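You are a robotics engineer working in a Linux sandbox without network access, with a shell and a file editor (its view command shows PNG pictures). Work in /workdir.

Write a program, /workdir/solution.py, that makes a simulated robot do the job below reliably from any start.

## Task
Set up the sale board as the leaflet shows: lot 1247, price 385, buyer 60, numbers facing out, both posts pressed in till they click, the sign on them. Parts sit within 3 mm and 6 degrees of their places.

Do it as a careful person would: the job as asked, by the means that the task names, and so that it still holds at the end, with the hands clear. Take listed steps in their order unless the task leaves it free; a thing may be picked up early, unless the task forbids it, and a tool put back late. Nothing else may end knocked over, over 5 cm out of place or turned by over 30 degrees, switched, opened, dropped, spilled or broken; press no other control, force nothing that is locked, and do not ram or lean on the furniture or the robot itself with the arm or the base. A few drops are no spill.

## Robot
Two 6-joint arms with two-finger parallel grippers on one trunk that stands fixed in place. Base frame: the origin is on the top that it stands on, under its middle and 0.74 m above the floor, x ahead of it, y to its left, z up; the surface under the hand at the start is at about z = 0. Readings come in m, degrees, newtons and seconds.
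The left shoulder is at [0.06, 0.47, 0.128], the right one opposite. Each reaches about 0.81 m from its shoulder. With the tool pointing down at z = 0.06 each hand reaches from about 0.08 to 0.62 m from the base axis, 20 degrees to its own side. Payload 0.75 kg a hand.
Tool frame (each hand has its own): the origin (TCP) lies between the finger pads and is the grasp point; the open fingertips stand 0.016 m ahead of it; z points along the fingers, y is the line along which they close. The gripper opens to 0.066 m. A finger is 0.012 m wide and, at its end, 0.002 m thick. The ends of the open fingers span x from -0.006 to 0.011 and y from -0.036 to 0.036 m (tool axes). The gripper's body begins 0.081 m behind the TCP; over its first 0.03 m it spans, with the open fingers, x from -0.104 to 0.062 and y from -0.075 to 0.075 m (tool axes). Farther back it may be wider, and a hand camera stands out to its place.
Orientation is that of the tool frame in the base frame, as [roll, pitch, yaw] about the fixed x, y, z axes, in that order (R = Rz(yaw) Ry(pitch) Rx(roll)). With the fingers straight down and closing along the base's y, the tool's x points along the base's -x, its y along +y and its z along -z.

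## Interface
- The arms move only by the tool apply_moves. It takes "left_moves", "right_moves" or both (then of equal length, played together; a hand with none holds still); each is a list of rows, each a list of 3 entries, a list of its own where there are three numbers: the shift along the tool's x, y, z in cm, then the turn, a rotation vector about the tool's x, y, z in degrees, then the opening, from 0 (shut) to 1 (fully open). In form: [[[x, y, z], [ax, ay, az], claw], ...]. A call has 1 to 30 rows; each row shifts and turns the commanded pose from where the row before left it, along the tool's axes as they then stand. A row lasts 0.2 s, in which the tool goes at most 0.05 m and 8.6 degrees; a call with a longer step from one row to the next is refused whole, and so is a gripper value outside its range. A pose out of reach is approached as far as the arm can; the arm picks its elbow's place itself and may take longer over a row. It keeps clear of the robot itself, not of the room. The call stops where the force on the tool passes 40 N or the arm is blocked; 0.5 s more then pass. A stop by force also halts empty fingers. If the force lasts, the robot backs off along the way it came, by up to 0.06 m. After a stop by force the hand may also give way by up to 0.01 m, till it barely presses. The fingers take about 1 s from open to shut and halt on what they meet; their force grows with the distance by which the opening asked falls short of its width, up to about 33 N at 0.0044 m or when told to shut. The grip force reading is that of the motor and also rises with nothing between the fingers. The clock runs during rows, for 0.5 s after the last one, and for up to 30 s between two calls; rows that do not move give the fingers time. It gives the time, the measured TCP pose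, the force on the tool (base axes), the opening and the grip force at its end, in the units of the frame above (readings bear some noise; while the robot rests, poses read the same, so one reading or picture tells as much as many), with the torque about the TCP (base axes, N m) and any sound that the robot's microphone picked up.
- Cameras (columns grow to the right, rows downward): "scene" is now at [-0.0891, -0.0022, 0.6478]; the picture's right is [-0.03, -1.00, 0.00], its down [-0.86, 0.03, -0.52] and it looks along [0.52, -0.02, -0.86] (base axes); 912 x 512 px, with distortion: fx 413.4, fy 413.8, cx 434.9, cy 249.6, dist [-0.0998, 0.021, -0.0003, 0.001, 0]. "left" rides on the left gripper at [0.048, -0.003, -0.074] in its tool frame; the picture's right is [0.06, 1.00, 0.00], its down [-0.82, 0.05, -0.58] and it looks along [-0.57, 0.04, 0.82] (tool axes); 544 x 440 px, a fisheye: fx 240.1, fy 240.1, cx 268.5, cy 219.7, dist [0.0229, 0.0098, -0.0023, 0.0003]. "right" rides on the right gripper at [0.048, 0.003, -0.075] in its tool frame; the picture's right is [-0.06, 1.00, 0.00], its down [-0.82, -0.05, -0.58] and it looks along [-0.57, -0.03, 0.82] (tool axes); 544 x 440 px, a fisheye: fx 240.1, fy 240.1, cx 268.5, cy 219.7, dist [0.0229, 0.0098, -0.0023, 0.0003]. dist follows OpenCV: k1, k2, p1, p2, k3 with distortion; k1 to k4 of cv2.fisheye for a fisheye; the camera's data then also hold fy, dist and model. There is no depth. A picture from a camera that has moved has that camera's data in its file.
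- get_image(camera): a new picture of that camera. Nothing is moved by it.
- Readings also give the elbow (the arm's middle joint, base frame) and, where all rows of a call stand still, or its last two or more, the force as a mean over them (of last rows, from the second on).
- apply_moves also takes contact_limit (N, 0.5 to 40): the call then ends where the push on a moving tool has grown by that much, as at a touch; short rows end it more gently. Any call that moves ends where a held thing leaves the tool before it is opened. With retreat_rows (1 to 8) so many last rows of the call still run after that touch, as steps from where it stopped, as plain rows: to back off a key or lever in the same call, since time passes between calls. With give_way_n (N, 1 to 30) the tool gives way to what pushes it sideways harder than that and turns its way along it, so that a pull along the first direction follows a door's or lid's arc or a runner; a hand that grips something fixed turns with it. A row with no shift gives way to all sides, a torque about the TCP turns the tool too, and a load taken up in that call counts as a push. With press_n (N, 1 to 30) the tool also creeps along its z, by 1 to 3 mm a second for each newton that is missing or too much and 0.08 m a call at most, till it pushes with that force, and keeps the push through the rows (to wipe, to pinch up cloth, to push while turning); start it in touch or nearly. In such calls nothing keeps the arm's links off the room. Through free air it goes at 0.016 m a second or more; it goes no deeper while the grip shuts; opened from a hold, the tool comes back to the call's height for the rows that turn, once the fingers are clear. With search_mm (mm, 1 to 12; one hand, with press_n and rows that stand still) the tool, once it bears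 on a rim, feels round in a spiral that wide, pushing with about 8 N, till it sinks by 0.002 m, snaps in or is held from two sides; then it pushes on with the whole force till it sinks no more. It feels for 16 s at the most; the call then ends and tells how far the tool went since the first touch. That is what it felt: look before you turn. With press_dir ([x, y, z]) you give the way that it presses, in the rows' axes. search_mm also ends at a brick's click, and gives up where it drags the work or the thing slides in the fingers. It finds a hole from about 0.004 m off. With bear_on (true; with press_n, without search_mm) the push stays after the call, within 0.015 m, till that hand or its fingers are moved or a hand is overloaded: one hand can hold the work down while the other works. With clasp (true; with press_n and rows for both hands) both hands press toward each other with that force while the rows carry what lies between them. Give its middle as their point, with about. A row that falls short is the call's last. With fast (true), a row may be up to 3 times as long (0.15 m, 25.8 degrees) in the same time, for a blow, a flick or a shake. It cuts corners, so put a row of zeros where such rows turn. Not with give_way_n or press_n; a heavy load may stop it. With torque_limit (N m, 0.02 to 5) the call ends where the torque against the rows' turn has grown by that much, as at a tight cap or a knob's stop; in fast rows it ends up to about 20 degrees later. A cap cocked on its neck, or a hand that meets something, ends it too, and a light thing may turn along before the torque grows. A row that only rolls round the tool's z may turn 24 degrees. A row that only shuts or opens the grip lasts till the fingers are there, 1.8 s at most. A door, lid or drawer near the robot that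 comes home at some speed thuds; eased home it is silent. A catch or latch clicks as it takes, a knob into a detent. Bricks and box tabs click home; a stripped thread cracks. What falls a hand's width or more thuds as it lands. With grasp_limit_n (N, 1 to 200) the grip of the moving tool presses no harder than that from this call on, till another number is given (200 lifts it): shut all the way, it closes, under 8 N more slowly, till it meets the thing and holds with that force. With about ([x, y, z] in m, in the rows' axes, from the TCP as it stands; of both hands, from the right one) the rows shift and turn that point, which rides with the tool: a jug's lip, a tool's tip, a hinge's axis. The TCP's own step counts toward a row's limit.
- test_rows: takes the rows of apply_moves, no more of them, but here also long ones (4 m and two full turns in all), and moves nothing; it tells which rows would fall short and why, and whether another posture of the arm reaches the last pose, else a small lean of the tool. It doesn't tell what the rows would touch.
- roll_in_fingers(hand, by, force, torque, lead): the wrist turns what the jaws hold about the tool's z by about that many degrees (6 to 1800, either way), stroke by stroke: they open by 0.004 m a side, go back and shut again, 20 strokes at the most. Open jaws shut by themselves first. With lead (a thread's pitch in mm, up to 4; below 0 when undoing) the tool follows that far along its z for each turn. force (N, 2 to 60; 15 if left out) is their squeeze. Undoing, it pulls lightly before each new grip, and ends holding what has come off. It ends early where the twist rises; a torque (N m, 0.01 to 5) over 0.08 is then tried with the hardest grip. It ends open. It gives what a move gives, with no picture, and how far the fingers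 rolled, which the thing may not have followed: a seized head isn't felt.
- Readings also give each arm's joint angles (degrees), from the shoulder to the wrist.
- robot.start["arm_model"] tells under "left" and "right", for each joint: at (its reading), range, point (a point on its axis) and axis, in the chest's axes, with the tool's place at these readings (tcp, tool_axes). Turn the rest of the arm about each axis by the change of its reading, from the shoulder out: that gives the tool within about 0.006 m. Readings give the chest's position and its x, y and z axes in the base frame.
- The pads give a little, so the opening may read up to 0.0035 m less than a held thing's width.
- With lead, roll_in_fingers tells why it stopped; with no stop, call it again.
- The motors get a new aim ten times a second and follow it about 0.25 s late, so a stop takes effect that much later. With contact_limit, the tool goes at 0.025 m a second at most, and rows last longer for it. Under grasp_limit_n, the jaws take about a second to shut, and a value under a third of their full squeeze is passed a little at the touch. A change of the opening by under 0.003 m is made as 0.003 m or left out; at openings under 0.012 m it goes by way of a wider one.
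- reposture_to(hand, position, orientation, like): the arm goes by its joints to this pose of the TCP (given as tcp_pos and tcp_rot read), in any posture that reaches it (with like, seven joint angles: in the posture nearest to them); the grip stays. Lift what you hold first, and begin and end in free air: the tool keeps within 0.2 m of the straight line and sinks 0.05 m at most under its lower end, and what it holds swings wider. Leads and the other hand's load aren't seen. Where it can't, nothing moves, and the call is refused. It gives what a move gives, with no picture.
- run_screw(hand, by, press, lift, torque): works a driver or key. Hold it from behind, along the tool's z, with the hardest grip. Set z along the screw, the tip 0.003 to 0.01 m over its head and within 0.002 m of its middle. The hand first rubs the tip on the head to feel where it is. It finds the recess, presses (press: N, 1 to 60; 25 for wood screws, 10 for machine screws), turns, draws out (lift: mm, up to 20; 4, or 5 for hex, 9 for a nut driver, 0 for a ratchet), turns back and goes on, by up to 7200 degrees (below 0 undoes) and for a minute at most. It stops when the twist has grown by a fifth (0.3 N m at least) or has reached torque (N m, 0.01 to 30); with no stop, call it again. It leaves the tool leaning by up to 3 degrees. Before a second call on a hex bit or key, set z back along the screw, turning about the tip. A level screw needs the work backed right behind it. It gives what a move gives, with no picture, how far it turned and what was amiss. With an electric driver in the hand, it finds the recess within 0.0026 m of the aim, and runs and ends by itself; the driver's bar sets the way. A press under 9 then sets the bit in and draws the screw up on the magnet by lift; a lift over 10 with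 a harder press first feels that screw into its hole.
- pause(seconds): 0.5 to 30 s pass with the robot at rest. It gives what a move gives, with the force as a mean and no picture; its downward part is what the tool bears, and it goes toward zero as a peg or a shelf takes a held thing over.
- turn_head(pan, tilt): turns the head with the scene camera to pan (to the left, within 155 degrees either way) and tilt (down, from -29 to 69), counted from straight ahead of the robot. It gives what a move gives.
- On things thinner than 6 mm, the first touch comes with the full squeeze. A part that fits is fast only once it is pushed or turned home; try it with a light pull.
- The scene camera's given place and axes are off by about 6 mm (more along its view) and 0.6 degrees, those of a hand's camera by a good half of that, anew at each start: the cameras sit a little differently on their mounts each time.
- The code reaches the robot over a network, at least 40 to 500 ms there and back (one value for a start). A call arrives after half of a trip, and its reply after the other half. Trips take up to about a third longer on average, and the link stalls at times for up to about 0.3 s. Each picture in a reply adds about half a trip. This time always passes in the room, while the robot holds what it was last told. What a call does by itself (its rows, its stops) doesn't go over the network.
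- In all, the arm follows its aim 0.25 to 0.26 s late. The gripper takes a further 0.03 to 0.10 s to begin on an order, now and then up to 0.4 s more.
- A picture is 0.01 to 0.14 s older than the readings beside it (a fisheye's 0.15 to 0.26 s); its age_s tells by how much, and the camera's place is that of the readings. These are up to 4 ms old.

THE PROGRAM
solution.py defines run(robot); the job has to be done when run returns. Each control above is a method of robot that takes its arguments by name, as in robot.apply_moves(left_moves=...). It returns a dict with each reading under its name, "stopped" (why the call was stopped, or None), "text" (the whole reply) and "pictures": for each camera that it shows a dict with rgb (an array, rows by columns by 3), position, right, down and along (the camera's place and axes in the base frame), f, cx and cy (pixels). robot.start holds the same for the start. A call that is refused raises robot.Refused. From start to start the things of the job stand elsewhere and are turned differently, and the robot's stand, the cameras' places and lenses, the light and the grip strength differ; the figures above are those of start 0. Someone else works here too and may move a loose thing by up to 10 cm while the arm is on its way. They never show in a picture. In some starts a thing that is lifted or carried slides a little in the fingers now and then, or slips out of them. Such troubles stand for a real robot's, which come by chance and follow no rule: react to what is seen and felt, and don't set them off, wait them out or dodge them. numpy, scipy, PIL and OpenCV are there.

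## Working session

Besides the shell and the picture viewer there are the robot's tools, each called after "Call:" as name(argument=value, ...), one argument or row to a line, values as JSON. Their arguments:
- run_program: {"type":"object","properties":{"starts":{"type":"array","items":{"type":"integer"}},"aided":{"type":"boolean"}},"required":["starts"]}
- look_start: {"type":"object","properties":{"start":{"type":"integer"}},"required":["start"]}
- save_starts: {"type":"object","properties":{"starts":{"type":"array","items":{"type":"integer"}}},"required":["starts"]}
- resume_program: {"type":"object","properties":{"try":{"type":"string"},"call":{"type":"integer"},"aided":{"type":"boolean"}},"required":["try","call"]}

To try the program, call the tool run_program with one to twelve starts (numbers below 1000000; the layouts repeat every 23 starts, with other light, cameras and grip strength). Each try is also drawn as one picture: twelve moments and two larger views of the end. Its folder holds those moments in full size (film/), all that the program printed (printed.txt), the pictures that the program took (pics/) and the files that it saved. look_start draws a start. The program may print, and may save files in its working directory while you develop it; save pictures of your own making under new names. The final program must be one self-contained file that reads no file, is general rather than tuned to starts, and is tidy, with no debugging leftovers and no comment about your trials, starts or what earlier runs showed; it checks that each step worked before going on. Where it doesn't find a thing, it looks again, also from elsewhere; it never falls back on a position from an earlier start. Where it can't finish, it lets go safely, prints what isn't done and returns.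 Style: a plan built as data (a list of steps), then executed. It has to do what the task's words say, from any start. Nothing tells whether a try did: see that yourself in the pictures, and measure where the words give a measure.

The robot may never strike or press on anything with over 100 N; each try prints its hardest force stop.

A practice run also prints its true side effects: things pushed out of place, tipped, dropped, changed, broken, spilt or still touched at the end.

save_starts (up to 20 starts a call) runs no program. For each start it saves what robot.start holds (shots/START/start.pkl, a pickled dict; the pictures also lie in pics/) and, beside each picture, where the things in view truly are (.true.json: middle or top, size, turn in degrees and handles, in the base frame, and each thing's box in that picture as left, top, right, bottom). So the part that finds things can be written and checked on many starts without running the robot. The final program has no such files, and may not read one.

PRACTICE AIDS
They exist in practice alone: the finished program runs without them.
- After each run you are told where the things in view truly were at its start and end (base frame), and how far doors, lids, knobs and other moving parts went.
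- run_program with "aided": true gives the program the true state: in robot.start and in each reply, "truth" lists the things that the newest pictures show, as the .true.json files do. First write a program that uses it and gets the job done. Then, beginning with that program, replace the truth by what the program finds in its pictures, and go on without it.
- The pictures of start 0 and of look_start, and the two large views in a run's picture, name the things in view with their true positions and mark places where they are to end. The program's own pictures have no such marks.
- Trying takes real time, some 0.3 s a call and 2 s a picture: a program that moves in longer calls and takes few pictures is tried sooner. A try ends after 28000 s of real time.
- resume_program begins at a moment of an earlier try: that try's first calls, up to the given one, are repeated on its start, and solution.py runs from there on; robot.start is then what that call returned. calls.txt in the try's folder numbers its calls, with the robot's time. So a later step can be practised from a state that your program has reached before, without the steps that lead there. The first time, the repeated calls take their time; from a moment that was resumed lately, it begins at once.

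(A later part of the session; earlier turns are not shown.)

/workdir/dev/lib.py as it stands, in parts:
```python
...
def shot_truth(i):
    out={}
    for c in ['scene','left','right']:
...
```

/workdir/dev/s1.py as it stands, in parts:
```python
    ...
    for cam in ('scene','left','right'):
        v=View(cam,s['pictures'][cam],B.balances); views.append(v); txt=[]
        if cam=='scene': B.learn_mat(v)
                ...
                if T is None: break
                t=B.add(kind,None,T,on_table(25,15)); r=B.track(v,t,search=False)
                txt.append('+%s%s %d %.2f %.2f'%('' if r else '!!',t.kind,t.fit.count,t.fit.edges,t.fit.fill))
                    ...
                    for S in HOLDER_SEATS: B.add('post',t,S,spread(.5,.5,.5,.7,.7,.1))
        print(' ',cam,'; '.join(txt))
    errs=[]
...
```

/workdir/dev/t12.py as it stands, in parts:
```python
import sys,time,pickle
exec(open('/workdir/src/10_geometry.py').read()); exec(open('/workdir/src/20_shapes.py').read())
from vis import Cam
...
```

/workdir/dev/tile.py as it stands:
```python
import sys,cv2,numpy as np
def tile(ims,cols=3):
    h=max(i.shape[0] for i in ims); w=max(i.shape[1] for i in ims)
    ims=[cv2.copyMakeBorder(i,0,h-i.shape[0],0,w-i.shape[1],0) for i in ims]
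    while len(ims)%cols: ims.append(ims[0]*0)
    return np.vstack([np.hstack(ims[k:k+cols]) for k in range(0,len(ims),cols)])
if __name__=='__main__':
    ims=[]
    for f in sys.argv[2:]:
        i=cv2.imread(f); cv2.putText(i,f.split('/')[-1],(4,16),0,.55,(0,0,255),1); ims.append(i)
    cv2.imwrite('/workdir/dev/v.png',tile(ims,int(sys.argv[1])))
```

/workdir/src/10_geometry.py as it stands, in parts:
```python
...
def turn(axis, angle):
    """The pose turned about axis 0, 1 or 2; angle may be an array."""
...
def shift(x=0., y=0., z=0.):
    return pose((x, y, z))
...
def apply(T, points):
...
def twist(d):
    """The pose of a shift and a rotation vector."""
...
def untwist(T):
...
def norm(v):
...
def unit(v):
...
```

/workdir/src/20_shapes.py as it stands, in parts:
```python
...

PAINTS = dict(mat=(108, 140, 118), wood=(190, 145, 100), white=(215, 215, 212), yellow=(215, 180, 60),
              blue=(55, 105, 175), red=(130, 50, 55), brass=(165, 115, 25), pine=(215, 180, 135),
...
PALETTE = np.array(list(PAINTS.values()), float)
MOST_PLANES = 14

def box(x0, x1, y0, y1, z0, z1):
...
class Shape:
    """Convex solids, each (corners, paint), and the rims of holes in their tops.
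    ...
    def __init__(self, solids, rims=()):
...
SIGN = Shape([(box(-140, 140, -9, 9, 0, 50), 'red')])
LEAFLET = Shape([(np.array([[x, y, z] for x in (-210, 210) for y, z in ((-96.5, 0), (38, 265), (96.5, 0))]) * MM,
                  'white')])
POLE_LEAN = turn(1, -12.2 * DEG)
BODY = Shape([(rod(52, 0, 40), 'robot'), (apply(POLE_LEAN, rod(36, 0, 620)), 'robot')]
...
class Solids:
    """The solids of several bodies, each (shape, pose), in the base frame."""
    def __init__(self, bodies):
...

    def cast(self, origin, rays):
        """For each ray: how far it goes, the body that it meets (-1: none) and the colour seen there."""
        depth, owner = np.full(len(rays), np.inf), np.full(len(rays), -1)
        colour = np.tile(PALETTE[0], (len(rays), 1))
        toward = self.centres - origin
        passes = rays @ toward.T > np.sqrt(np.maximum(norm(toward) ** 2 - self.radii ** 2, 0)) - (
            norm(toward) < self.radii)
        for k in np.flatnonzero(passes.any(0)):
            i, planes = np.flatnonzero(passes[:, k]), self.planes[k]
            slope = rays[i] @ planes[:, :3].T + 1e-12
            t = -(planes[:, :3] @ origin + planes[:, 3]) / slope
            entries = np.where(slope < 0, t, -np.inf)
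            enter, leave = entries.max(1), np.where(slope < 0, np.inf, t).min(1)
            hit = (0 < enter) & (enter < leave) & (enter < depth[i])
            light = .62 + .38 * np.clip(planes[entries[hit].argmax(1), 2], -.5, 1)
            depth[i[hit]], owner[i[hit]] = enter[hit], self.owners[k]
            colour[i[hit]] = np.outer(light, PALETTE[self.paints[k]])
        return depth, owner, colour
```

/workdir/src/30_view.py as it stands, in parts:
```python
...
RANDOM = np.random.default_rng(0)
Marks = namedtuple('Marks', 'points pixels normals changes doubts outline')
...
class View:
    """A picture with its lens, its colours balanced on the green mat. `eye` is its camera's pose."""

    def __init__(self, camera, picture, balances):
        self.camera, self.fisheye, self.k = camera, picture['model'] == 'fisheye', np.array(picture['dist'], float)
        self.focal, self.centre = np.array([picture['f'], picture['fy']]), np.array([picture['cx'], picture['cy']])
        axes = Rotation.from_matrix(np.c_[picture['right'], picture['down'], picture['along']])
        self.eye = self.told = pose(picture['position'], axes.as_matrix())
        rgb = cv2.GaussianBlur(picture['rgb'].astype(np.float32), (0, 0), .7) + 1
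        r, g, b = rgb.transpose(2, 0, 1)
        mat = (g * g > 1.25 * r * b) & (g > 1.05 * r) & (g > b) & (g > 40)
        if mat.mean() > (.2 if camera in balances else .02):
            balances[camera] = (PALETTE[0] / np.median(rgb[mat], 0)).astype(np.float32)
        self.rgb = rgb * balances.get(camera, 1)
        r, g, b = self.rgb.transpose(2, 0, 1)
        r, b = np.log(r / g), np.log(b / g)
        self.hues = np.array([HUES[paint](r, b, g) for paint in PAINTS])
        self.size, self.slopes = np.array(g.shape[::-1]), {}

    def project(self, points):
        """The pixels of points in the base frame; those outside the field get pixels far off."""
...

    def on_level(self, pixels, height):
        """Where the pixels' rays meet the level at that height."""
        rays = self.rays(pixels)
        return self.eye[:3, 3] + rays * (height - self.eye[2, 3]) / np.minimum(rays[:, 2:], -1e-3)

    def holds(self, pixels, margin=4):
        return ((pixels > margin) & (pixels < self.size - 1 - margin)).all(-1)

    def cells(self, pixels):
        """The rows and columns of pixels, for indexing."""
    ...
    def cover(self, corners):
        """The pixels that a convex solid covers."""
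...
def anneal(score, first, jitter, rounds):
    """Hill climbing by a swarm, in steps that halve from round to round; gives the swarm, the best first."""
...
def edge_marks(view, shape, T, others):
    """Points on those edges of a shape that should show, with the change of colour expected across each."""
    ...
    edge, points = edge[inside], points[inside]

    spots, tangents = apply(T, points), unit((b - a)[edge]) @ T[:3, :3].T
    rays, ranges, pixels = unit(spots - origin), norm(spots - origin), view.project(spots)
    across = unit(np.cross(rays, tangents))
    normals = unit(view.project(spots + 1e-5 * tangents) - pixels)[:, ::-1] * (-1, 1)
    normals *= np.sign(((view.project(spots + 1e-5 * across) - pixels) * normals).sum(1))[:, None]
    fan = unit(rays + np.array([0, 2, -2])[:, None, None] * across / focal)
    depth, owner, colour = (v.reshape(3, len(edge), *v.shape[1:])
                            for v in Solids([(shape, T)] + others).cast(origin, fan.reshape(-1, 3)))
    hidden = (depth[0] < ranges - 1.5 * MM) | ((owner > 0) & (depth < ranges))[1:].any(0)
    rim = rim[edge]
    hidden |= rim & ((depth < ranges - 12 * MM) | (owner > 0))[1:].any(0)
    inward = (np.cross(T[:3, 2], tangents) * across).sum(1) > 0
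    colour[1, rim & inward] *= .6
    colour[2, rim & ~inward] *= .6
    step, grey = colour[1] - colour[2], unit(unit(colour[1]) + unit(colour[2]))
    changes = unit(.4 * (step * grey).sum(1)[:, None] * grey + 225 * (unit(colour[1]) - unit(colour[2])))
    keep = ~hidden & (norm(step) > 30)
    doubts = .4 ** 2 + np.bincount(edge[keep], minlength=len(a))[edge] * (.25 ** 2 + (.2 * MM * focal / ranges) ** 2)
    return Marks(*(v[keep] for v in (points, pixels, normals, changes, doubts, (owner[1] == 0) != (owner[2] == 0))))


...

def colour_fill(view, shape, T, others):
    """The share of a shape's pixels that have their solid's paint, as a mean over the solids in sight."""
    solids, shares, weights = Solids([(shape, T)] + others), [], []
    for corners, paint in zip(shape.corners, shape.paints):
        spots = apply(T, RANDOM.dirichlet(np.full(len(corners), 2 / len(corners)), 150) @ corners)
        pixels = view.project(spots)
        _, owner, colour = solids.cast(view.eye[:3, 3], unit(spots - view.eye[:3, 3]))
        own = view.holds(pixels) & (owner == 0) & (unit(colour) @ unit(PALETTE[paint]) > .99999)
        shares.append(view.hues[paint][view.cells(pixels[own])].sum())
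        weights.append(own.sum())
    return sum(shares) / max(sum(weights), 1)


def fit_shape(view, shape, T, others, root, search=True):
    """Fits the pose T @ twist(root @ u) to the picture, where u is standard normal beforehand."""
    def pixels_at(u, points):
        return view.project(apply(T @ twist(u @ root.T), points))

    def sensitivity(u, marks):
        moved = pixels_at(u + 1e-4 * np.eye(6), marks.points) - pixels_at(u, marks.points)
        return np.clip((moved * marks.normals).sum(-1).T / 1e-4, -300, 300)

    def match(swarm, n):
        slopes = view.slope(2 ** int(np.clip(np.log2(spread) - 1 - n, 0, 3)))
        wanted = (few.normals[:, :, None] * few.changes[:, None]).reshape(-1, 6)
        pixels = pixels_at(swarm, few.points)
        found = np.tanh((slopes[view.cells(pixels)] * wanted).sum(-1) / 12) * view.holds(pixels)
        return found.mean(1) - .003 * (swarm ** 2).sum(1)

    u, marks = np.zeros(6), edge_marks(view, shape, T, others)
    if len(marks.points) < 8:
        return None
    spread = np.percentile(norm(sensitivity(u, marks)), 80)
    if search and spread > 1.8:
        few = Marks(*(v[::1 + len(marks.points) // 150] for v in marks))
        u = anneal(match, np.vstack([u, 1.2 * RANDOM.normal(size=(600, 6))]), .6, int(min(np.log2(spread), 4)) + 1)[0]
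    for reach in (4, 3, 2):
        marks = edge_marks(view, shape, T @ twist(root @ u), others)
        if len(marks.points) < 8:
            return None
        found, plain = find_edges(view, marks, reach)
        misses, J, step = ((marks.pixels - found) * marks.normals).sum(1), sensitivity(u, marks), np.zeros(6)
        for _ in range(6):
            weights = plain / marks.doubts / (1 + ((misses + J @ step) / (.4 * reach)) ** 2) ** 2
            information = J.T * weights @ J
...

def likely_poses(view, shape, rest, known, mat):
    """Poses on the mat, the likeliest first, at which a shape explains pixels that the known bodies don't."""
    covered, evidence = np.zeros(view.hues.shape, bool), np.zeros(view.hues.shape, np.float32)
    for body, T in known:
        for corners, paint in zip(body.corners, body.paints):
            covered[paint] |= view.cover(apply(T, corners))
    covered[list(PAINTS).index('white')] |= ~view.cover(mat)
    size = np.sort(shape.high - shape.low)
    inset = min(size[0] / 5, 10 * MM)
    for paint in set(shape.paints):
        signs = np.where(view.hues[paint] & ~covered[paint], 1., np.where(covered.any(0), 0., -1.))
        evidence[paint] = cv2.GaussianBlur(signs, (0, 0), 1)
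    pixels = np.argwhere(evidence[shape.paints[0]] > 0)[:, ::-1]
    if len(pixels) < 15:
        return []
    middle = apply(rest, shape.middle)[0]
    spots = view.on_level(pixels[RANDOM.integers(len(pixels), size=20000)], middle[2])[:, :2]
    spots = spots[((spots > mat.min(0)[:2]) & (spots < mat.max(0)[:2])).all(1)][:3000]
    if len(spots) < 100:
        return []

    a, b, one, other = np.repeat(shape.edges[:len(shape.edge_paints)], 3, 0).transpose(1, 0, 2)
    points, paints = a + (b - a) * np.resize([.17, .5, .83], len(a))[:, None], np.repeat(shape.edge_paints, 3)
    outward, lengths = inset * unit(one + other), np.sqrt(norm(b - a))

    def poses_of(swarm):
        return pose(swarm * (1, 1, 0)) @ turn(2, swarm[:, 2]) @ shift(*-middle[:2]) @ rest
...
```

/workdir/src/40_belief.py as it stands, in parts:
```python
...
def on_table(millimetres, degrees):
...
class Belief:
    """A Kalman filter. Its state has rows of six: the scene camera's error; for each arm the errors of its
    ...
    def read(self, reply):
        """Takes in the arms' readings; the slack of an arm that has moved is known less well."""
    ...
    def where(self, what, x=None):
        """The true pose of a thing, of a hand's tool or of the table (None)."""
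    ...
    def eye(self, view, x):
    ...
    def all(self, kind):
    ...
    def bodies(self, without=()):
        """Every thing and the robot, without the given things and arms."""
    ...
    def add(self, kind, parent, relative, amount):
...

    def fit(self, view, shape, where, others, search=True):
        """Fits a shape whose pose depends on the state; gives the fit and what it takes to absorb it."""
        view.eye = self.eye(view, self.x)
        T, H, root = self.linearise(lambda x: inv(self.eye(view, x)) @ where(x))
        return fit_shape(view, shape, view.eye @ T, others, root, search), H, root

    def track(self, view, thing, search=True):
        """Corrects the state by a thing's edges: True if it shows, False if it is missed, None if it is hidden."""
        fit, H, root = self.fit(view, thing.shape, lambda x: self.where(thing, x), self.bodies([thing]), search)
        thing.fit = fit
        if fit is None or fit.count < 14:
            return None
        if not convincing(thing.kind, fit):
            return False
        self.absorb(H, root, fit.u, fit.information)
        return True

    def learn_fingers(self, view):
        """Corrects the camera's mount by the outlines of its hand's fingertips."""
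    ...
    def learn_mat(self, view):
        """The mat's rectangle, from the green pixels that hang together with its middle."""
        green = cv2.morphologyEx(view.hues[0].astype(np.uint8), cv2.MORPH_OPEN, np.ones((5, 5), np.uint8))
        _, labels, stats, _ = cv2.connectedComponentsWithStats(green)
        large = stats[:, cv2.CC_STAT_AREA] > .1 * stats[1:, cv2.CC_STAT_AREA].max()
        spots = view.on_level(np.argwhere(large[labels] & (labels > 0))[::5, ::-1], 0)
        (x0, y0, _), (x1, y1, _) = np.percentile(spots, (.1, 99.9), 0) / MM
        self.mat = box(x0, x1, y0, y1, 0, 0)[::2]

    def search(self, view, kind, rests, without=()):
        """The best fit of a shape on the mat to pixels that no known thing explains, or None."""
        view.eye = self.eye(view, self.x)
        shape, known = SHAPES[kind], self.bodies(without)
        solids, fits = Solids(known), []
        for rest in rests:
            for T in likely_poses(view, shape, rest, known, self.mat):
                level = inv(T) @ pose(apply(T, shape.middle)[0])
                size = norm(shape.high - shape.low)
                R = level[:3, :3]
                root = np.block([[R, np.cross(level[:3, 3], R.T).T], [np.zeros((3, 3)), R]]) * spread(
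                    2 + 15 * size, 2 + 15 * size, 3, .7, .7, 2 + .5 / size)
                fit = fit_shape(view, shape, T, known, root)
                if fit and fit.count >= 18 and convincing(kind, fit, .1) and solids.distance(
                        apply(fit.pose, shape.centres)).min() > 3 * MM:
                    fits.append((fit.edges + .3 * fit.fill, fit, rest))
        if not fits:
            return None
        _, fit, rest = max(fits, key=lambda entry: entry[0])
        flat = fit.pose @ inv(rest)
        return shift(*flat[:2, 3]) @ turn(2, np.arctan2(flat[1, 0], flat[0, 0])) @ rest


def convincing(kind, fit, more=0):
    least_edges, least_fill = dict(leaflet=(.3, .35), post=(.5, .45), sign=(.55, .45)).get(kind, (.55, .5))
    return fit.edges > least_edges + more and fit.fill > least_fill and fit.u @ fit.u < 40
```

View /tmp/s1_0_scene.png

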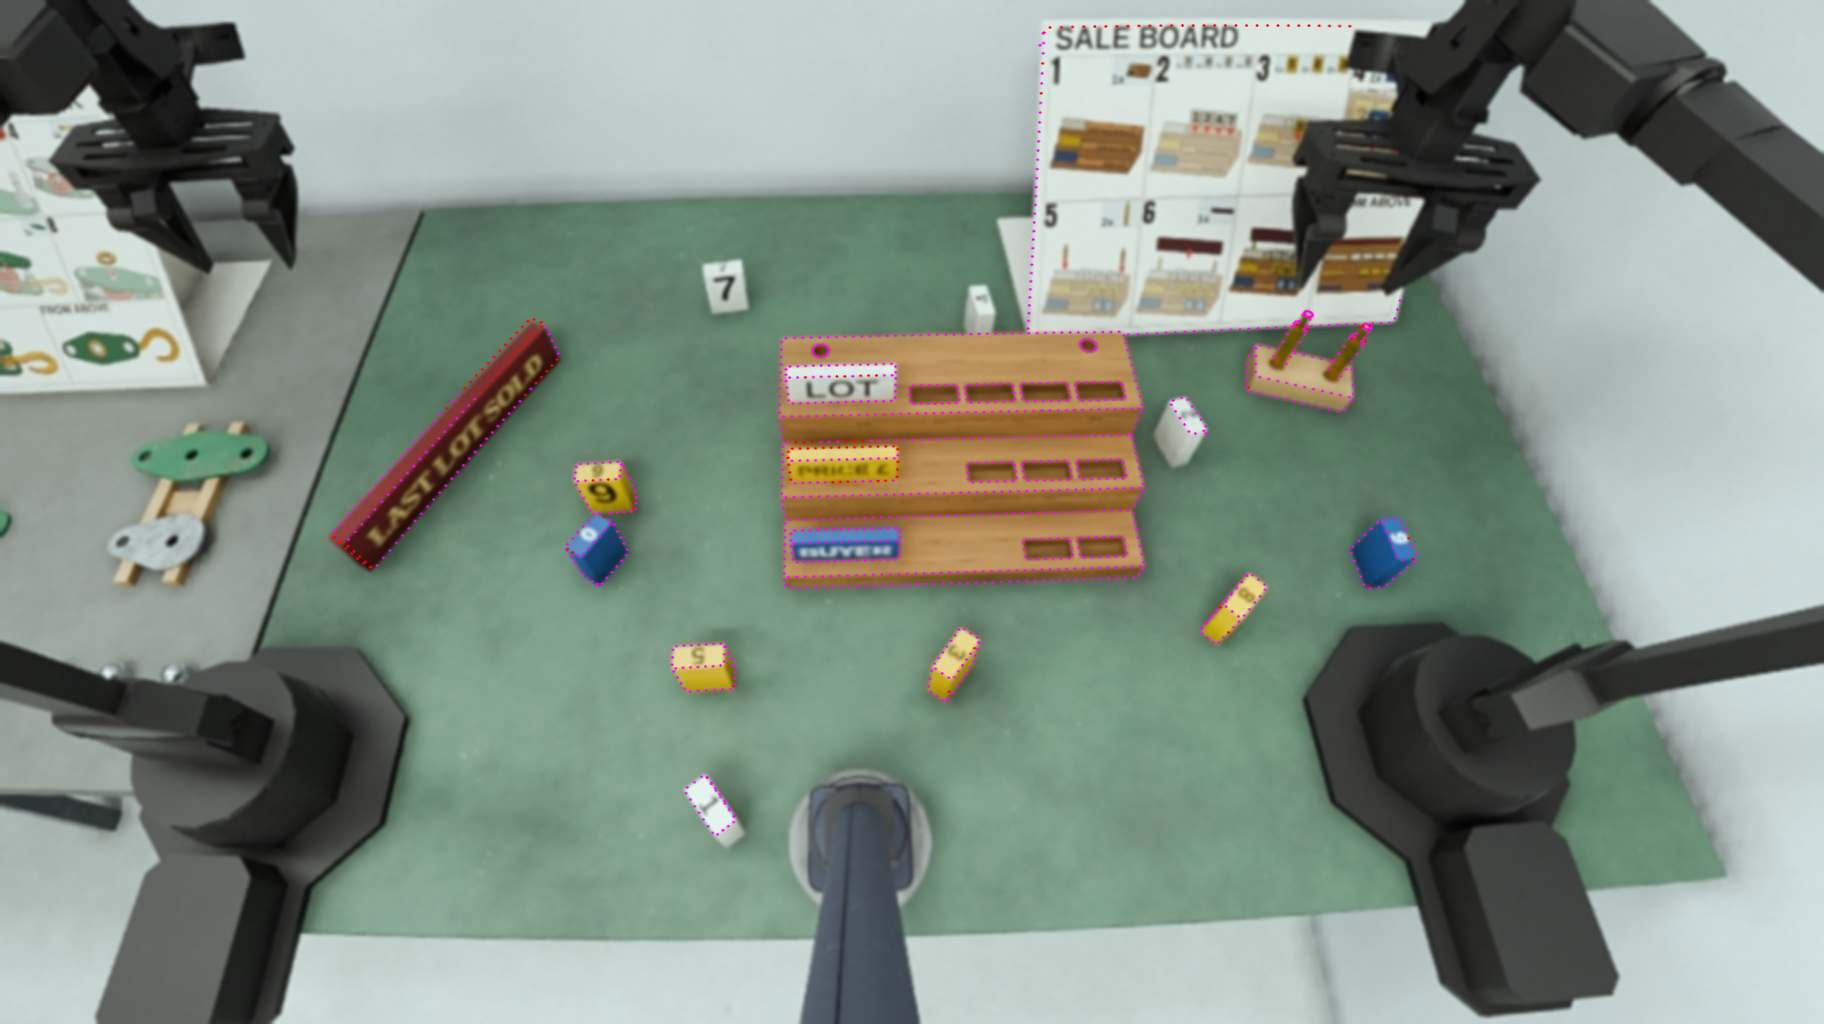

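View /tmp/s1_1_scene.png

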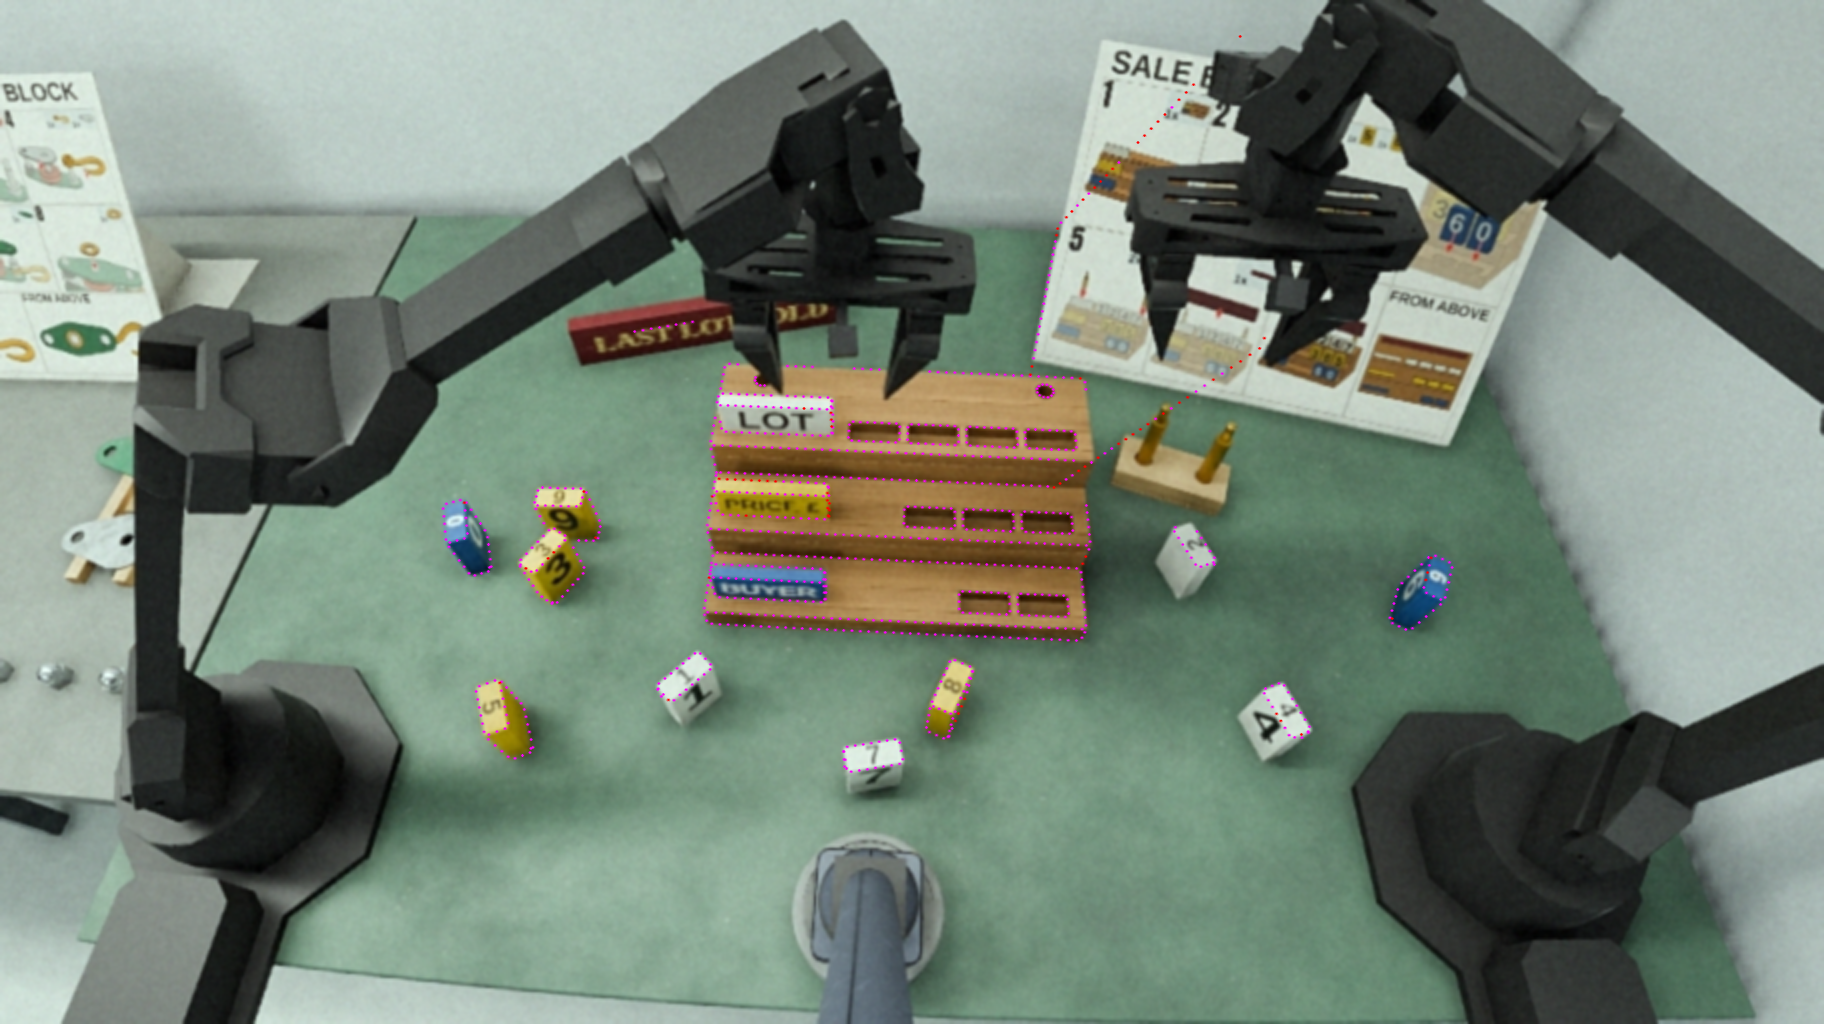

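```bash
cd /workdir/dev; cat > s2.py <<'E'
from lib import *
import collections
acc=collections.defaultdict(list)
for i in range(0,23):
    s=pickle.load(open(f'/workdir/shots/{i}/start.pkl','rb')); B=Belief(s); tr=shot_truth(i)
    for k,d,T,_ in tr: B.add(k,None,T,on_table(.7,.5))
    for cam in ('scene','left','right'):
        v=View(cam,s['pictures'][cam],B.balances)
        if cam!='scene': B.learn_fingers(v)
        ok=[B.track(v,t) for t in B.things]
        if not any(ok): continue
        v.eye=B.eye(v,B.x); bodies=B.bodies(); S=Solids(bodies)
        px=np.stack(np.meshgrid(np.arange(5,v.size[0]-5,2),np.arange(5,v.size[1]-5,2)),-1).reshape(-1,2); px=px[norm(px-v.centre)<(255 if v.fisheye else 1e3)]
        rays=v.rays(px); dep,own,col=S.cast(v.eye[:3,3],rays); rgb=v.rgb[v.cells(px)]
        for p,name in enumerate(PAINTS):
            m=(own>=0)&(unit(col)@unit(PALETTE[p])>.999999); l=col[:,1]/PALETTE[p,1]
            if name!='robot': m&=np.array(ok+[False]*20,object)[own].astype(bool)
            for tag,mm in(('top',l>.95),('side',l<.7)):
                if (m&mm).sum()>10: acc[name,tag,cam=='scene'].append(np.r_[np.median(rgb[m&mm],0),v.hues[p][v.cells(px[m&mm])].mean()])
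        far=(own<0)&~v.hues[0][v.cells(px)]; acc['wall','',cam=='scene'].append(np.r_[np.median(rgb[far],0),0])
for k in sorted(acc): a=np.array(acc[k]); print(k,len(a),np.median(a,0),a.std(0),a[:,3].min())
E
python s2.py
```

```text
('blue', 'side', False) 33 [36.09 73.85 99.51  0.75] [19.2  16.46 20.25  0.17] 0.3
('blue', 'side', True) 23 [ 34.38  79.46 108.27   0.81] [ 7.75  7.99 11.64  0.05] 0.7154696132596685
('blue', 'top', False) 29 [ 90.13 136.88 180.74   0.83] [18.71 11.81 13.03  0.09] 0.6753246753246753
('blue', 'top', True) 23 [ 84.4  130.55 178.19   0.87] [10.49  8.22  9.84  0.03] 0.8106796116504854
('brass', 'side', False) 24 [145.21 110.22  26.33   0.97] [21.34 14.99 16.77  0.05] 0.8032786885245902
('brass', 'side', True) 23 [115.28  86.58  11.19   0.94] [9.28 7.12 3.86 0.04] 0.7909090909090909
('brass', 'top', False) 22 [159.38 134.2   65.28   0.86] [30.82 25.82 26.51  0.24] 0.35294117647058826
('brass', 'top', True) 23 [131.66 109.78  49.91   0.78] [ 9.2   9.3  10.79  0.15] 0.4166666666666667
('pine', 'side', False) 24 [144.25 129.98  84.36   0.92] [22.9  21.67 20.31  0.19] 0.15
('pine', 'side', True) 22 [149.65 133.04  89.09   0.95] [15.97 15.33 14.55  0.05] 0.8333333333333334
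('pine', 'top', False) 27 [208.91 185.64 141.18   0.99] [20.27 13.04 11.74  0.05] 0.7857142857142857
('pine', 'top', True) 22 [189.94 171.38 128.98   0.99] [10.84  8.59 10.77  0.02] 0.9432432432432433
('red', 'side', False) 21 [87.45 50.48 39.85  0.37] [21.6  16.58 13.79  0.16] 0.06529209621993128
('red', 'side', True) 18 [86.15 37.04 30.11  0.45] [14.84  6.54  5.38  0.16] 0.313953488372093
('red', 'top', False) 19 [144.92  78.42  75.72   0.96] [11.76  9.47  8.7   0.07] 0.6538461538461539
('red', 'top', True) 18 [137.33  62.55  61.65   0.96] [8.23 8.3  7.14 0.02] 0.9354838709677419
('robot', 'side', False) 46 [37.83 41.6  39.43  0.62] [6.02 6.2  5.3  0.06] 0.48666095113218016
('robot', 'side', True) 23 [59.66 65.5  61.19  0.52] [16.64 18.88 19.96  0.08] 0.3500145194076082
('robot', 'top', False) 9 [51.03 57.29 53.94  0.8 ] [14.69 15.94 14.27  0.42] 0.0
('robot', 'top', True) 23 [78.92 87.47 82.54  0.4 ] [32.52 32.49 29.94  0.11] 0.1877440483688122
('wall', '', False) 46 [180.16 187.61 179.74   0.  ] [23.33 20.86 24.07  0.  ] 0.0
('wall', '', True) 23 [179.12 189.66 182.36   0.  ] [14.17 11.66 12.76  0.  ] 0.0
('white', 'side', False) 40 [163.39 171.05 152.27   0.89] [20.01 16.65 18.04  0.09] 0.48484848484848486
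('white', 'side', True) 23 [177.95 184.84 173.54   0.91] [14.28 10.69 11.78  0.04] 0.8130630630630631
('white', 'top', False) 40 [224.51 230.93 218.06   1.  ] [23.61 18.76 20.64  0.01] 0.9709821428571429
('white', 'top', True) 23 [222.12 229.64 217.77   0.99] [17.97 12.76 13.51  0.01] 0.9617117117117117
('wood', 'side', False) 40 [104.04  78.24  39.95   0.93] [21.57 17.98 12.29  0.07] 0.6935483870967742
('wood', 'side', True) 23 [142.46 100.59  50.01   0.96] [11.93  9.65  8.74  0.02] 0.8911290322580645
('wood', 'top', False) 43 [174.72 141.01  94.97   0.99] [21.1  16.37 16.16  0.1 ] 0.4959349593495935
('wood', 'top', True) 23 [175.94 139.84  86.51   0.99] [14.29 10.34 10.36  0.01] 0.9564254062038404
('yellow', 'side', False) 37 [144.71 121.86  21.99   0.97] [14.96 14.07 16.3   0.04] 0.8461538461538461
('yellow', 'side', True) 23 [168.25 142.16  28.92   0.99] [13.92  9.65 10.89  0.01] 0.9820051413881749
('yellow', 'top', False) 36 [220.88 204.13 132.98   1.  ] [26.54 16.6  12.56  0.04] 0.7842105263157895
('yellow', 'top', True) 23 [227.02 204.27 119.69   1.  ] [17.45  9.18 10.72  0.01] 0.9664429530201343
```

```bash
cd /workdir; python - <<'E'
s=open('src/20_shapes.py').read()
a=s.index('PAINTS = dict('); b=s.index('MOST_PLANES')
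s=s[:a]+'''# Each paint's colour on an upright face and on a level one.
PAINTS = dict(mat=((108, 140, 118), (108, 140, 118)), wood=((120, 88, 44), (175, 140, 91)),
              white=((172, 180, 165), (223, 230, 218)), yellow=((156, 132, 25), (224, 204, 126)),
              blue=((35, 77, 104), (87, 134, 180)), red=((86, 40, 33), (141, 70, 68)),
              brass=((130, 98, 18), (145, 122, 58)), pine=((147, 131, 87), (200, 178, 135)),
              robot=((38, 42, 40), (48, 53, 50)))
PALETTE, ROOM_COLOUR = np.array(list(PAINTS.values()), float), np.array([185, 194, 185])
MAT, WHITE, ROBOT = (list(PAINTS).index(paint) for paint in ('mat', 'white', 'robot'))
'''+s[b:]
a=s.index('LEAFLET = Shape('); b=s.index('POLE_LEAN =')
s=s[:a]+'''LEAFLET = Shape([(apply(shift(y=-96.5 * MM) @ turn(0, -26.9 * DEG), box(-210, 210, 0, 3, 0, 297)), 'white'),
                 (box(-210, 210, -94, 96.5, 0, 1), 'white')])
'''+s[b:]
a=s.index('    def cast(')
s=s[:a]+'''    def cast(self, origin, rays):
        """For each ray: how far it goes, and the body (-1: none), the paint and the colour that it meets."""
        depth, solid, level = np.full(len(rays), np.inf), np.full(len(rays), -1), np.zeros((len(rays), 1))
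        toward = self.centres - origin
        grazing = np.where(norm(toward) > self.radii, np.sqrt(abs(norm(toward) ** 2 - self.radii ** 2)), -np.inf)
        passes = rays @ toward.T > grazing
        for k in np.flatnonzero(passes.any(0)):
            i, planes = np.flatnonzero(passes[:, k]), self.planes[k]
            slope = rays[i] @ planes[:, :3].T + 1e-12
            t = -(planes[:, :3] @ origin + planes[:, 3]) / slope
            entries = np.where(slope < 0, t, -np.inf)
            enter, leave = entries.max(1), np.where(slope < 0, np.inf, t).min(1)
            hit = (0 < enter) & (enter < leave) & (enter < depth[i])
            depth[i[hit]], solid[i[hit]] = enter[hit], k
            level[i[hit], 0] = np.maximum(planes[entries[hit].argmax(1), 2], 0)
        paint = np.append(self.paints, MAT)[solid]
        colour = PALETTE[paint, 0] * (1 - level) + PALETTE[paint, 1] * level
        return depth, np.append(self.owners, -1)[solid], paint, colour
'''
open('src/20_shapes.py','w').write(s)

s=open('src/30_view.py').read()
s=s.replace("(PALETTE[0] / np.median","(PALETTE[MAT, 0] / np.median")
s=s.replace("def __init__(self, camera, picture, balances):\n","def __init__(self, camera, picture, balances, mat=None):\n").replace("self.size, self.slopes = np.array(g.shape[::-1]), {}","self.size, self.slopes, self.mat = np.array(g.shape[::-1]), {}, mat")
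s=s.replace('''        mat = (g * g > 1.25 * r * b) & (g > 1.05 * r) & (g > b) & (g > 40)
        if mat.mean() >''','''        green = (g * g > 1.25 * r * b) & (g > 1.05 * r) & (g > b) & (g > 40)
        if green.mean() >''').replace("np.median(rgb[mat], 0)","np.median(rgb[green], 0)")
a=s.index('    def on_level('); b=s.index('    def holds(')
s=s[:a]+'''    def on_level(self, rays, height):
        """Where rays meet the level at that height."""
        return self.eye[:3, 3] + rays * (height - self.eye[2, 3]) / np.minimum(rays[..., 2:], -1e-3)

    def over_mat(self, points):
        return ((points > self.mat.min(0)) & (points < self.mat.max(0)))[..., :2].all(-1)

'''+s[b:]
s=s.replace('''    depth, owner, colour = (v.reshape(3, len(edge), *v.shape[1:])
                            for v in Solids([(shape, T)] + others).cast(origin, fan.reshape(-1, 3)))
''','''    depth, owner, _, colour = (v.reshape(3, len(edge), *v.shape[1:])
                               for v in Solids([(shape, T)] + others).cast(origin, fan.reshape(-1, 3)))
    colour[(owner < 0) & ~view.over_mat(view.on_level(fan, 0))] = ROOM_COLOUR
''')
s=s.replace("keep = ~hidden & (norm(step) > 30)","keep = ~hidden & (norm(step) > 35)")
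a=s.index('def colour_fill('); b=s.index('def fit_shape(')
s=s[:a]+'''def colour_fill(view, shape, T, others):
    """The share of a shape's pixels that have the paint expected there."""
    spots = apply(T, np.vstack([RANDOM.dirichlet(np.full(len(corners), 2 / len(corners)), 150) @ corners
                                for corners in shape.corners]))
    pixels = view.project(spots)
    _, owner, paint, _ = Solids([(shape, T)] + others).cast(view.eye[:3, 3], unit(spots - view.eye[:3, 3]))
    own = view.holds(pixels) & (owner == 0)
    return view.hues[(paint[own], *view.cells(pixels[own]))].sum() / max(own.sum(), 1)


'''+s[b:]
s=s.replace("def fit_shape(view, shape, T, others, root, search=True):","def fit_shape(view, shape, T, others, root, guess=None):")
s=s.replace('''    u, marks = np.zeros(6), edge_marks(view, shape, T, others)
    if len(marks.points) < 8:
        return None
    spread = np.percentile(norm(sensitivity(u, marks)), 80)
    if search and spread > 1.8:
        few = Marks(*(v[::1 + len(marks.points) // 150] for v in marks))
        u = anneal(match, np.vstack([u, 1.2 * RANDOM.normal(size=(600, 6))]), .6, int(min(np.log2(spread), 4)) + 1)[0]
''','''    u = np.zeros(6) if guess is None else np.linalg.solve(root, untwist(inv(T) @ guess))
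    marks = edge_marks(view, shape, T @ twist(root @ u), others)
    if len(marks.points) < 8:
        return None
    spread = np.percentile(norm(sensitivity(u, marks)), 80)
    if guess is None and spread > 1.8:
        few = Marks(*(v[::1 + len(marks.points) // 150] for v in marks))
        u = anneal(match, np.vstack([u, 1.2 * RANDOM.normal(size=(600, 6))]), .6, int(min(np.log2(spread), 4)) + 1)[0]
''')
s=s.replace("def likely_poses(view, shape, rest, known, mat):","def likely_poses(view, shape, rest, known):")
s=s.replace("covered[list(PAINTS).index('white')] |= ~view.cover(mat)","covered[WHITE] |= ~view.cover(view.mat)")
s=s.replace('''    spots = view.on_level(pixels[RANDOM.integers(len(pixels), size=20000)], middle[2])[:, :2]
    spots = spots[((spots > mat.min(0)[:2]) & (spots < mat.max(0)[:2])).all(1)][:3000]
''','''    spots = view.on_level(view.rays(pixels[RANDOM.integers(len(pixels), size=20000)]), middle[2])
    spots = spots[view.over_mat(spots)][:3000, :2]
''')
open('src/30_view.py','w').write(s)

s=open('src/40_belief.py').read()
s=s.replace("def fit(self, view, shape, where, others, search=True):","def fit(self, view, shape, where, others, guess=None):").replace("others, root, search), H, root","others, root, guess), H, root")
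s=s.replace("def track(self, view, thing, search=True):","def track(self, view, thing, guess=None):").replace("self.bodies([thing]), search)","self.bodies([thing]), guess)")
s=s.replace("view.hues[0].astype","view.hues[MAT].astype").replace("view.on_level(np.argwhere(large[labels] & (labels > 0))[::5, ::-1], 0)","view.on_level(view.rays(np.argwhere(large[labels] & (labels > 0))[::5, ::-1]), 0)")
s=s.replace("self.mat = box(x0","self.mat = view.mat = box(x0").replace("rest, known, self.mat)","rest, known)")
s=s.replace("        return shift(*flat[:2, 3]) @ turn(2, np.arctan2(flat[1, 0], flat[0, 0])) @ rest","        return shift(*flat[:2, 3]) @ turn(2, np.arctan2(flat[1, 0], flat[0, 0])) @ rest, fit.pose")
s=s.replace("sign=(.55, .45)","sign=(.55, .25)").replace("leaflet=(.3, .35)","leaflet=(.45, .5)")
open('src/40_belief.py','w').write(s)
s=open('dev/s1.py').read()
s=s.replace("B.balances);","B.balances,B.mat);").replace("t=B.add(kind,None,T,on_table(25,15)); r=B.track(v,t,search=False)","t=B.add(kind,None,T[0],on_table(25,15)); r=B.track(v,t,T[1])").replace("        print(' ',cam,'; '.join(txt))","        print(' ',cam,'; '.join(x for x in txt if '!!' in x or 'leafl' in x or len(sys.argv)<4))")
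open('dev/s1.py','w').write(s)
E
cd dev; (python s1.py $(seq 0 11) > /tmp/a.txt &  python s1.py $(seq 12 22) > /tmp/b.txt; wait); cat /tmp/a.txt /tmp/b.txt
```

```text
  scene +leaflet 99 0.89 0.80
  left 
  right leaflet 33 1.00 0.72
0 5.6s missing {} board(-1,2,0) leaflet(-1,-0,-1) sign(31,-14,0) holder(-3,1,-0) post(-3,1,-0) post(-4,2,-0) 1(-0,3,0) 7(-0,1,1) 4(-2,1,-1) 2(-2,1,-0) 3(-0,2,1) 5(172,104,-0) 5(1,2,1) 8(-1,2,-1) 6(-3,2,0) 0(1,3,-2)
  scene 
  left 
  right 
1 6.3s missing {'leaflet': 1} board(1,4,-0) sign(-1,4,-0) holder(1,4,0) post(0,4,0) post(1,4,0) 2(1,3,0) 4(1,3,2) 7(1,3,-1) 1(1,4,-1) 5(-0,4,2) 3(1,4,-1) 9(0,4,-2) 8(1,3,2) 0(0,4,2) 6(2,3,-1)
  scene +leaflet 152 0.87 0.74
  left leaflet 71 0.92 0.76
  right leaflet 95 0.74 0.76; !!white 23 0.46 0.78
2 5.8s missing {} board(3,1,0) leaflet(5,1,-180) sign(3,1,-0) holder(3,0,0) post(3,1,0) post(3,1,0) 4(3,1,0) 1(3,1,0) 7(3,2,-1) 2(3,-0,0) 3(3,2,3) 8(3,0,1) 9(3,2,1) 5(3,2,2) 6(3,-0,-1) 0(3,2,1)
  scene +leaflet 124 0.91 0.71
  left 
  right leaflet 45 1.00 0.89; !!blue 15 0.90 0.41
3 6.0s missing {} board(-2,-0,-1) leaflet(-1,-2,-0) sign(1,-0,-0) 1(-0,2,-1) 7(-0,1,1) 4(-1,2,-1) 2(-3,1,1) 8(-3,1,-2) 5(1,-1,0) 3(3,2,3) 9(2,1,-0) 6(-4,-1,-1) 0(4,-1,-5) holder(-4,1,-0) post(-4,1,-0) post(-4,-0,-0)
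  scene +leaflet 54 0.96 0.66
  left leaflet 14 1.00 0.94
  right leaflet 90 0.86 0.85
4 5.5s missing {} board(5,-8,0) leaflet(4,-9,-1) sign(-14,-97,-0) holder(4,-6,-0) post(4,-6,-0) post(4,-6,-0) 7(6,-5,0) 2(4,-6,1) 1(7,-5,-1) 4(3,-6,-1) 8(4,-6,-1) 9(7,-6,-1) 5(6,-5,0) 3(6,-4,0) 0(8,-5,-2) 6(2,-7,-2)
  scene +leaflet 147 0.93 0.79
  left leaflet 23 1.00 0.88; !!white 17 0.14 0.91
  right leaflet 51 0.94 0.83
5 5.9s missing {} board(-4,1,0) leaflet(-7,0,-1) sign(-1,2,-1) holder(-7,3,-1) post(-8,4,-1) post(-7,3,-1) 4(-6,2,-1) 7(-0,5,-1) 2(-5,3,-0) 1(-4,3,-1) 5(-0,5,-3) 3(-4,4,-0) 8(-4,3,0) 9(-1,4,0) 6(-4,4,-0) 0(-3,5,1)
  scene +leaflet 116 0.92 0.70
  left leaflet 24 0.77 1.00
  right leaflet 52 1.00 0.77
6 5.5s missing {} board(-1,1,1) sign(-1,1,0) holder(1,1,1) post(1,1,1) post(0,1,1) 1(-1,1,1) 4(1,1,-1) 2(1,2,-1) 7(-2,2,-1) 3(-1,1,3) 5(-1,1,4) 9(-2,1,-1) 8(0,1,-1) 0(-1,1,1) 6(0,2,1)
  scene +leaflet 130 0.92 0.65
  left 
  right leaflet 42 1.00 0.74
7 6.1s missing {} board(-5,4,1) leaflet(-2,5,-0) sign(-5,5,-0) holder(-5,5,0) post(-5,5,0) post(-4,5,0) 4(-5,2,0) 1(-5,4,-1) 7(-5,4,3) 2(-4,5,1) 5(-5,5,-1) 8(-4,4,1) 3(-4,5,-2) 9(-5,4,-2) 6(-4,3,0) 0(-4,4,0)
  scene +leaflet 74 0.69 0.60
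  left leaflet 26 0.78 0.65; !!white 36 0.41 0.88
  right !!leaflet 110 0.26 0.76; !!sign 16 1.00 0.25
8 6.1s missing {} board(6,1,-0) leaflet(1,-88,-1) sign(8,0,-0) holder(3,2,-1) post(3,2,-1) post(3,2,-1) 1(7,3,0) 2(4,1,-1) 4(4,1,0) 7(8,2,0) 3(6,2,1) 8(3,1,-2) 5(7,1,-1) 9(8,2,1) 0(7,1,1) 6(4,-0,-1)
  scene +leaflet 90 0.91 0.74
  left leaflet 18 1.00 1.00
  right leaflet 103 0.85 0.88
9 6.1s missing {} board(2,1,-1) leaflet(2,-0,-0) sign(3,2,-0) holder(0,0,0) post(0,1,0) post(0,0,0) 7(2,2,-1) 2(1,2,1) 4(1,1,0) 1(2,2,0) 3(1,1,-0) 5(2,4,-1) 8(-1,1,-0) 9(3,2,-1) 0(2,4,-2) 6(-0,0,-1)
  scene 
  left 
  right 
10 5.8s missing {'leaflet': 1, 'white': 1} board(1,-3,1) sign(-1,-1,-0) holder(2,-2,1) post(2,-1,1) post(2,-2,1) 4(2,-4,1) 2(2,-2,-2) 7(4,-2,-19) 3(-1,-3,3) 8(2,-2,-0) 5(-0,-3,2) 9(-1,-2,-3) 6(2,-3,-1) 0(-1,-2,1)
  scene +leaflet 104 0.90 0.73
  left leaflet 40 0.71 0.91
  right leaflet 76 0.89 0.79
11 5.4s missing {} board(-0,-1,0) leaflet(3,0,-0) sign(-2,-1,-1) post(-0,-0,-0) post(0,-1,-0) 7(-0,-1,1) 1(-2,0,2) 4(1,0,-0) 2(1,-0,1) 8(1,-0,3) 5(-0,-1,1) 3(0,-1,-2) 5(102,170,-37) 0(-1,-1,1) 6(0,-0,2)
  scene +leaflet 130 0.60 0.74
  left !!sign 43 0.27 0.50; !!blue 31 0.14 0.59
  right leaflet 47 0.70 0.70
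12 6.2s missing {} board(4,1,-0) leaflet(7,-8,0) sign(23,39,0) holder(3,-1,0) post(3,-0,0) post(3,-1,0) 2(3,0,-1) 1(5,1,-2) 7(5,2,-0) 4(4,-0,-1) 5(6,1,-0) 3(5,1,-0) 8(3,-0,-3) 9(5,1,-2) 6(3,-0,0) 0(0,9,39)
  scene +leaflet 103 0.91 0.74
  left 
  right leaflet 41 1.00 0.88; !!white 22 0.54 0.96
13 5.6s missing {} board(-0,2,0) sign(-3,4,0) 2(-0,1,1) 4(1,1,0) 1(-3,2,1) 7(-3,2,2) 3(-2,3,2) 3(-62,29,5) 5(-2,2,1) 8(-0,4,-1) 6(1,2,2) 0(-4,1,-2) holder(1,3,0) post(2,3,0) post(2,2,0)
  scene +leaflet 70 0.70 0.79
  left 
  right leaflet 49 0.65 0.81
14 5.5s missing {} board(-6,5,1) leaflet(-2,67,0) sign(-5,6,-1) holder(-5,3,-0) post(-5,3,-0) post(-4,3,-0) 4(-4,3,-1) 7(-6,5,1) 2(-4,3,1) 1(-6,4,-0) 8(-5,3,-0) 9(-6,5,-1) 5(-6,5,0) 3(-7,5,-0) 6(-5,4,-0) 0(-5,4,2)
  scene 
  left 
  right 
15 6.4s missing {'leaflet': 1} board(-5,2,-0) sign(-6,2,0) holder(-5,2,-0) post(-5,2,-0) post(-4,2,-0) 1(-5,2,0) 4(-5,1,-1) 7(-5,2,-3) 2(-4,1,0) 5(-5,2,2) 9(-5,2,-2) 8(-4,2,-1) 3(-5,1,-0) 0(-4,2,1) 6(-4,1,-1)
  scene +leaflet 153 0.91 0.73
  left leaflet 39 0.75 0.93
  right leaflet 84 0.98 0.79
16 5.7s missing {} board(-1,1,-0) leaflet(0,2,-0) sign(-0,3,0) holder(-1,2,-0) post(-2,2,-0) post(-1,1,-0) 4(-1,2,-2) 2(-1,1,2) 1(-1,2,0) 7(-1,2,-1) 3(-1,1,-1) 9(-0,2,0) 5(-0,1,4) 8(-1,2,1) 0(-1,2,-1) 6(-1,1,2)
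  scene 
  left !!white 26 0.51 0.57
  right 
17 5.7s missing {'leaflet': 1} board(-0,1,1) sign(-3,3,1) holder(2,1,0) post(2,1,0) post(3,1,0) 2(3,-1,-1) 4(2,3,-1) 7(-3,1,0) 3(1,-1,-0) 5(-1,-0,1) 8(2,1,1) 9(-2,1,-1) 6(3,-1,-1) 0(-2,3,-5) 1(-4,2,-3)
  scene 
  left 
  right +leaflet 47 1.00 0.72
18 6.5s missing {} board(-2,0,0) sign(-1,-0,-0) holder(-5,1,-0) post(-4,0,-0) post(-4,1,-0) 2(-4,1,-0) 1(-2,2,-1) 7(0,2,-2) 4(-5,0,1) 5(-1,2,-1) 8(-3,2,-0) 3(-2,2,-0) 9(-1,1,-2) 0(-2,3,-0) 6(-4,1,-1) leaflet(-2,-2,-1)
  scene +leaflet 120 0.94 0.81
  left 
  right leaflet 50 1.00 0.73
19 6.4s missing {} board(0,3,0) sign(1,3,-0) holder(0,2,-0) post(-0,2,-0) post(1,2,-0) 4(1,3,2) 2(0,3,-0) 1(1,3,1) 7(1,5,-1) 5(1,4,4) 8(1,3,-1) 5(157,-137,72) 3(0,3,1) 0(0,3,-1) 6(0,3,0)
  scene +leaflet 153 0.88 0.77
  left 
  right leaflet 133 0.89 0.75; !!white 56 0.53 0.96; !!blue 19 0.42 0.72
20 5.7s missing {} board(1,-2,0) leaflet(4,-1,-179) sign(1,-2,1) holder(2,-2,0) post(2,-2,0) post(2,-2,0) 4(2,-1,2) 2(1,-2,-2) 7(-0,-1,-0) 1(1,-1,-1) 8(2,-2,3) 3(36,-60,10) 3(0,-2,-1) 5(0,-1,-1) 6(2,-2,-3) 0(1,-2,1)
  scene 
  left 
  right 
21 6.7s missing {'leaflet': 1} board(-1,2,0) sign(-3,2,1) holder(1,0,0) post(0,0,0) post(1,0,0) 2(1,1,1) 4(0,-1,1) 1(-2,1,0) 7(-1,1,0) 3(-2,3,-0) 5(-2,1,1) 9(-2,2,-1) 8(-1,-1,-0) 6(0,-0,1) 0(-4,0,13)
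  scene +leaflet 125 0.95 0.75
  left 
  right leaflet 79 0.76 0.81
22 5.3s missing {} board(-1,4,0) sign(-2,5,0) holder(1,4,1) post(2,4,1) post(1,4,1) 7(-2,4,0) 4(2,4,-0) 1(-1,4,0) 2(1,4,1) 3(-2,4,-1) 8(1,4,-0) 9(-2,4,-1) 5(-2,4,-3) 6(1,3,1) 0(-2,3,2)
```

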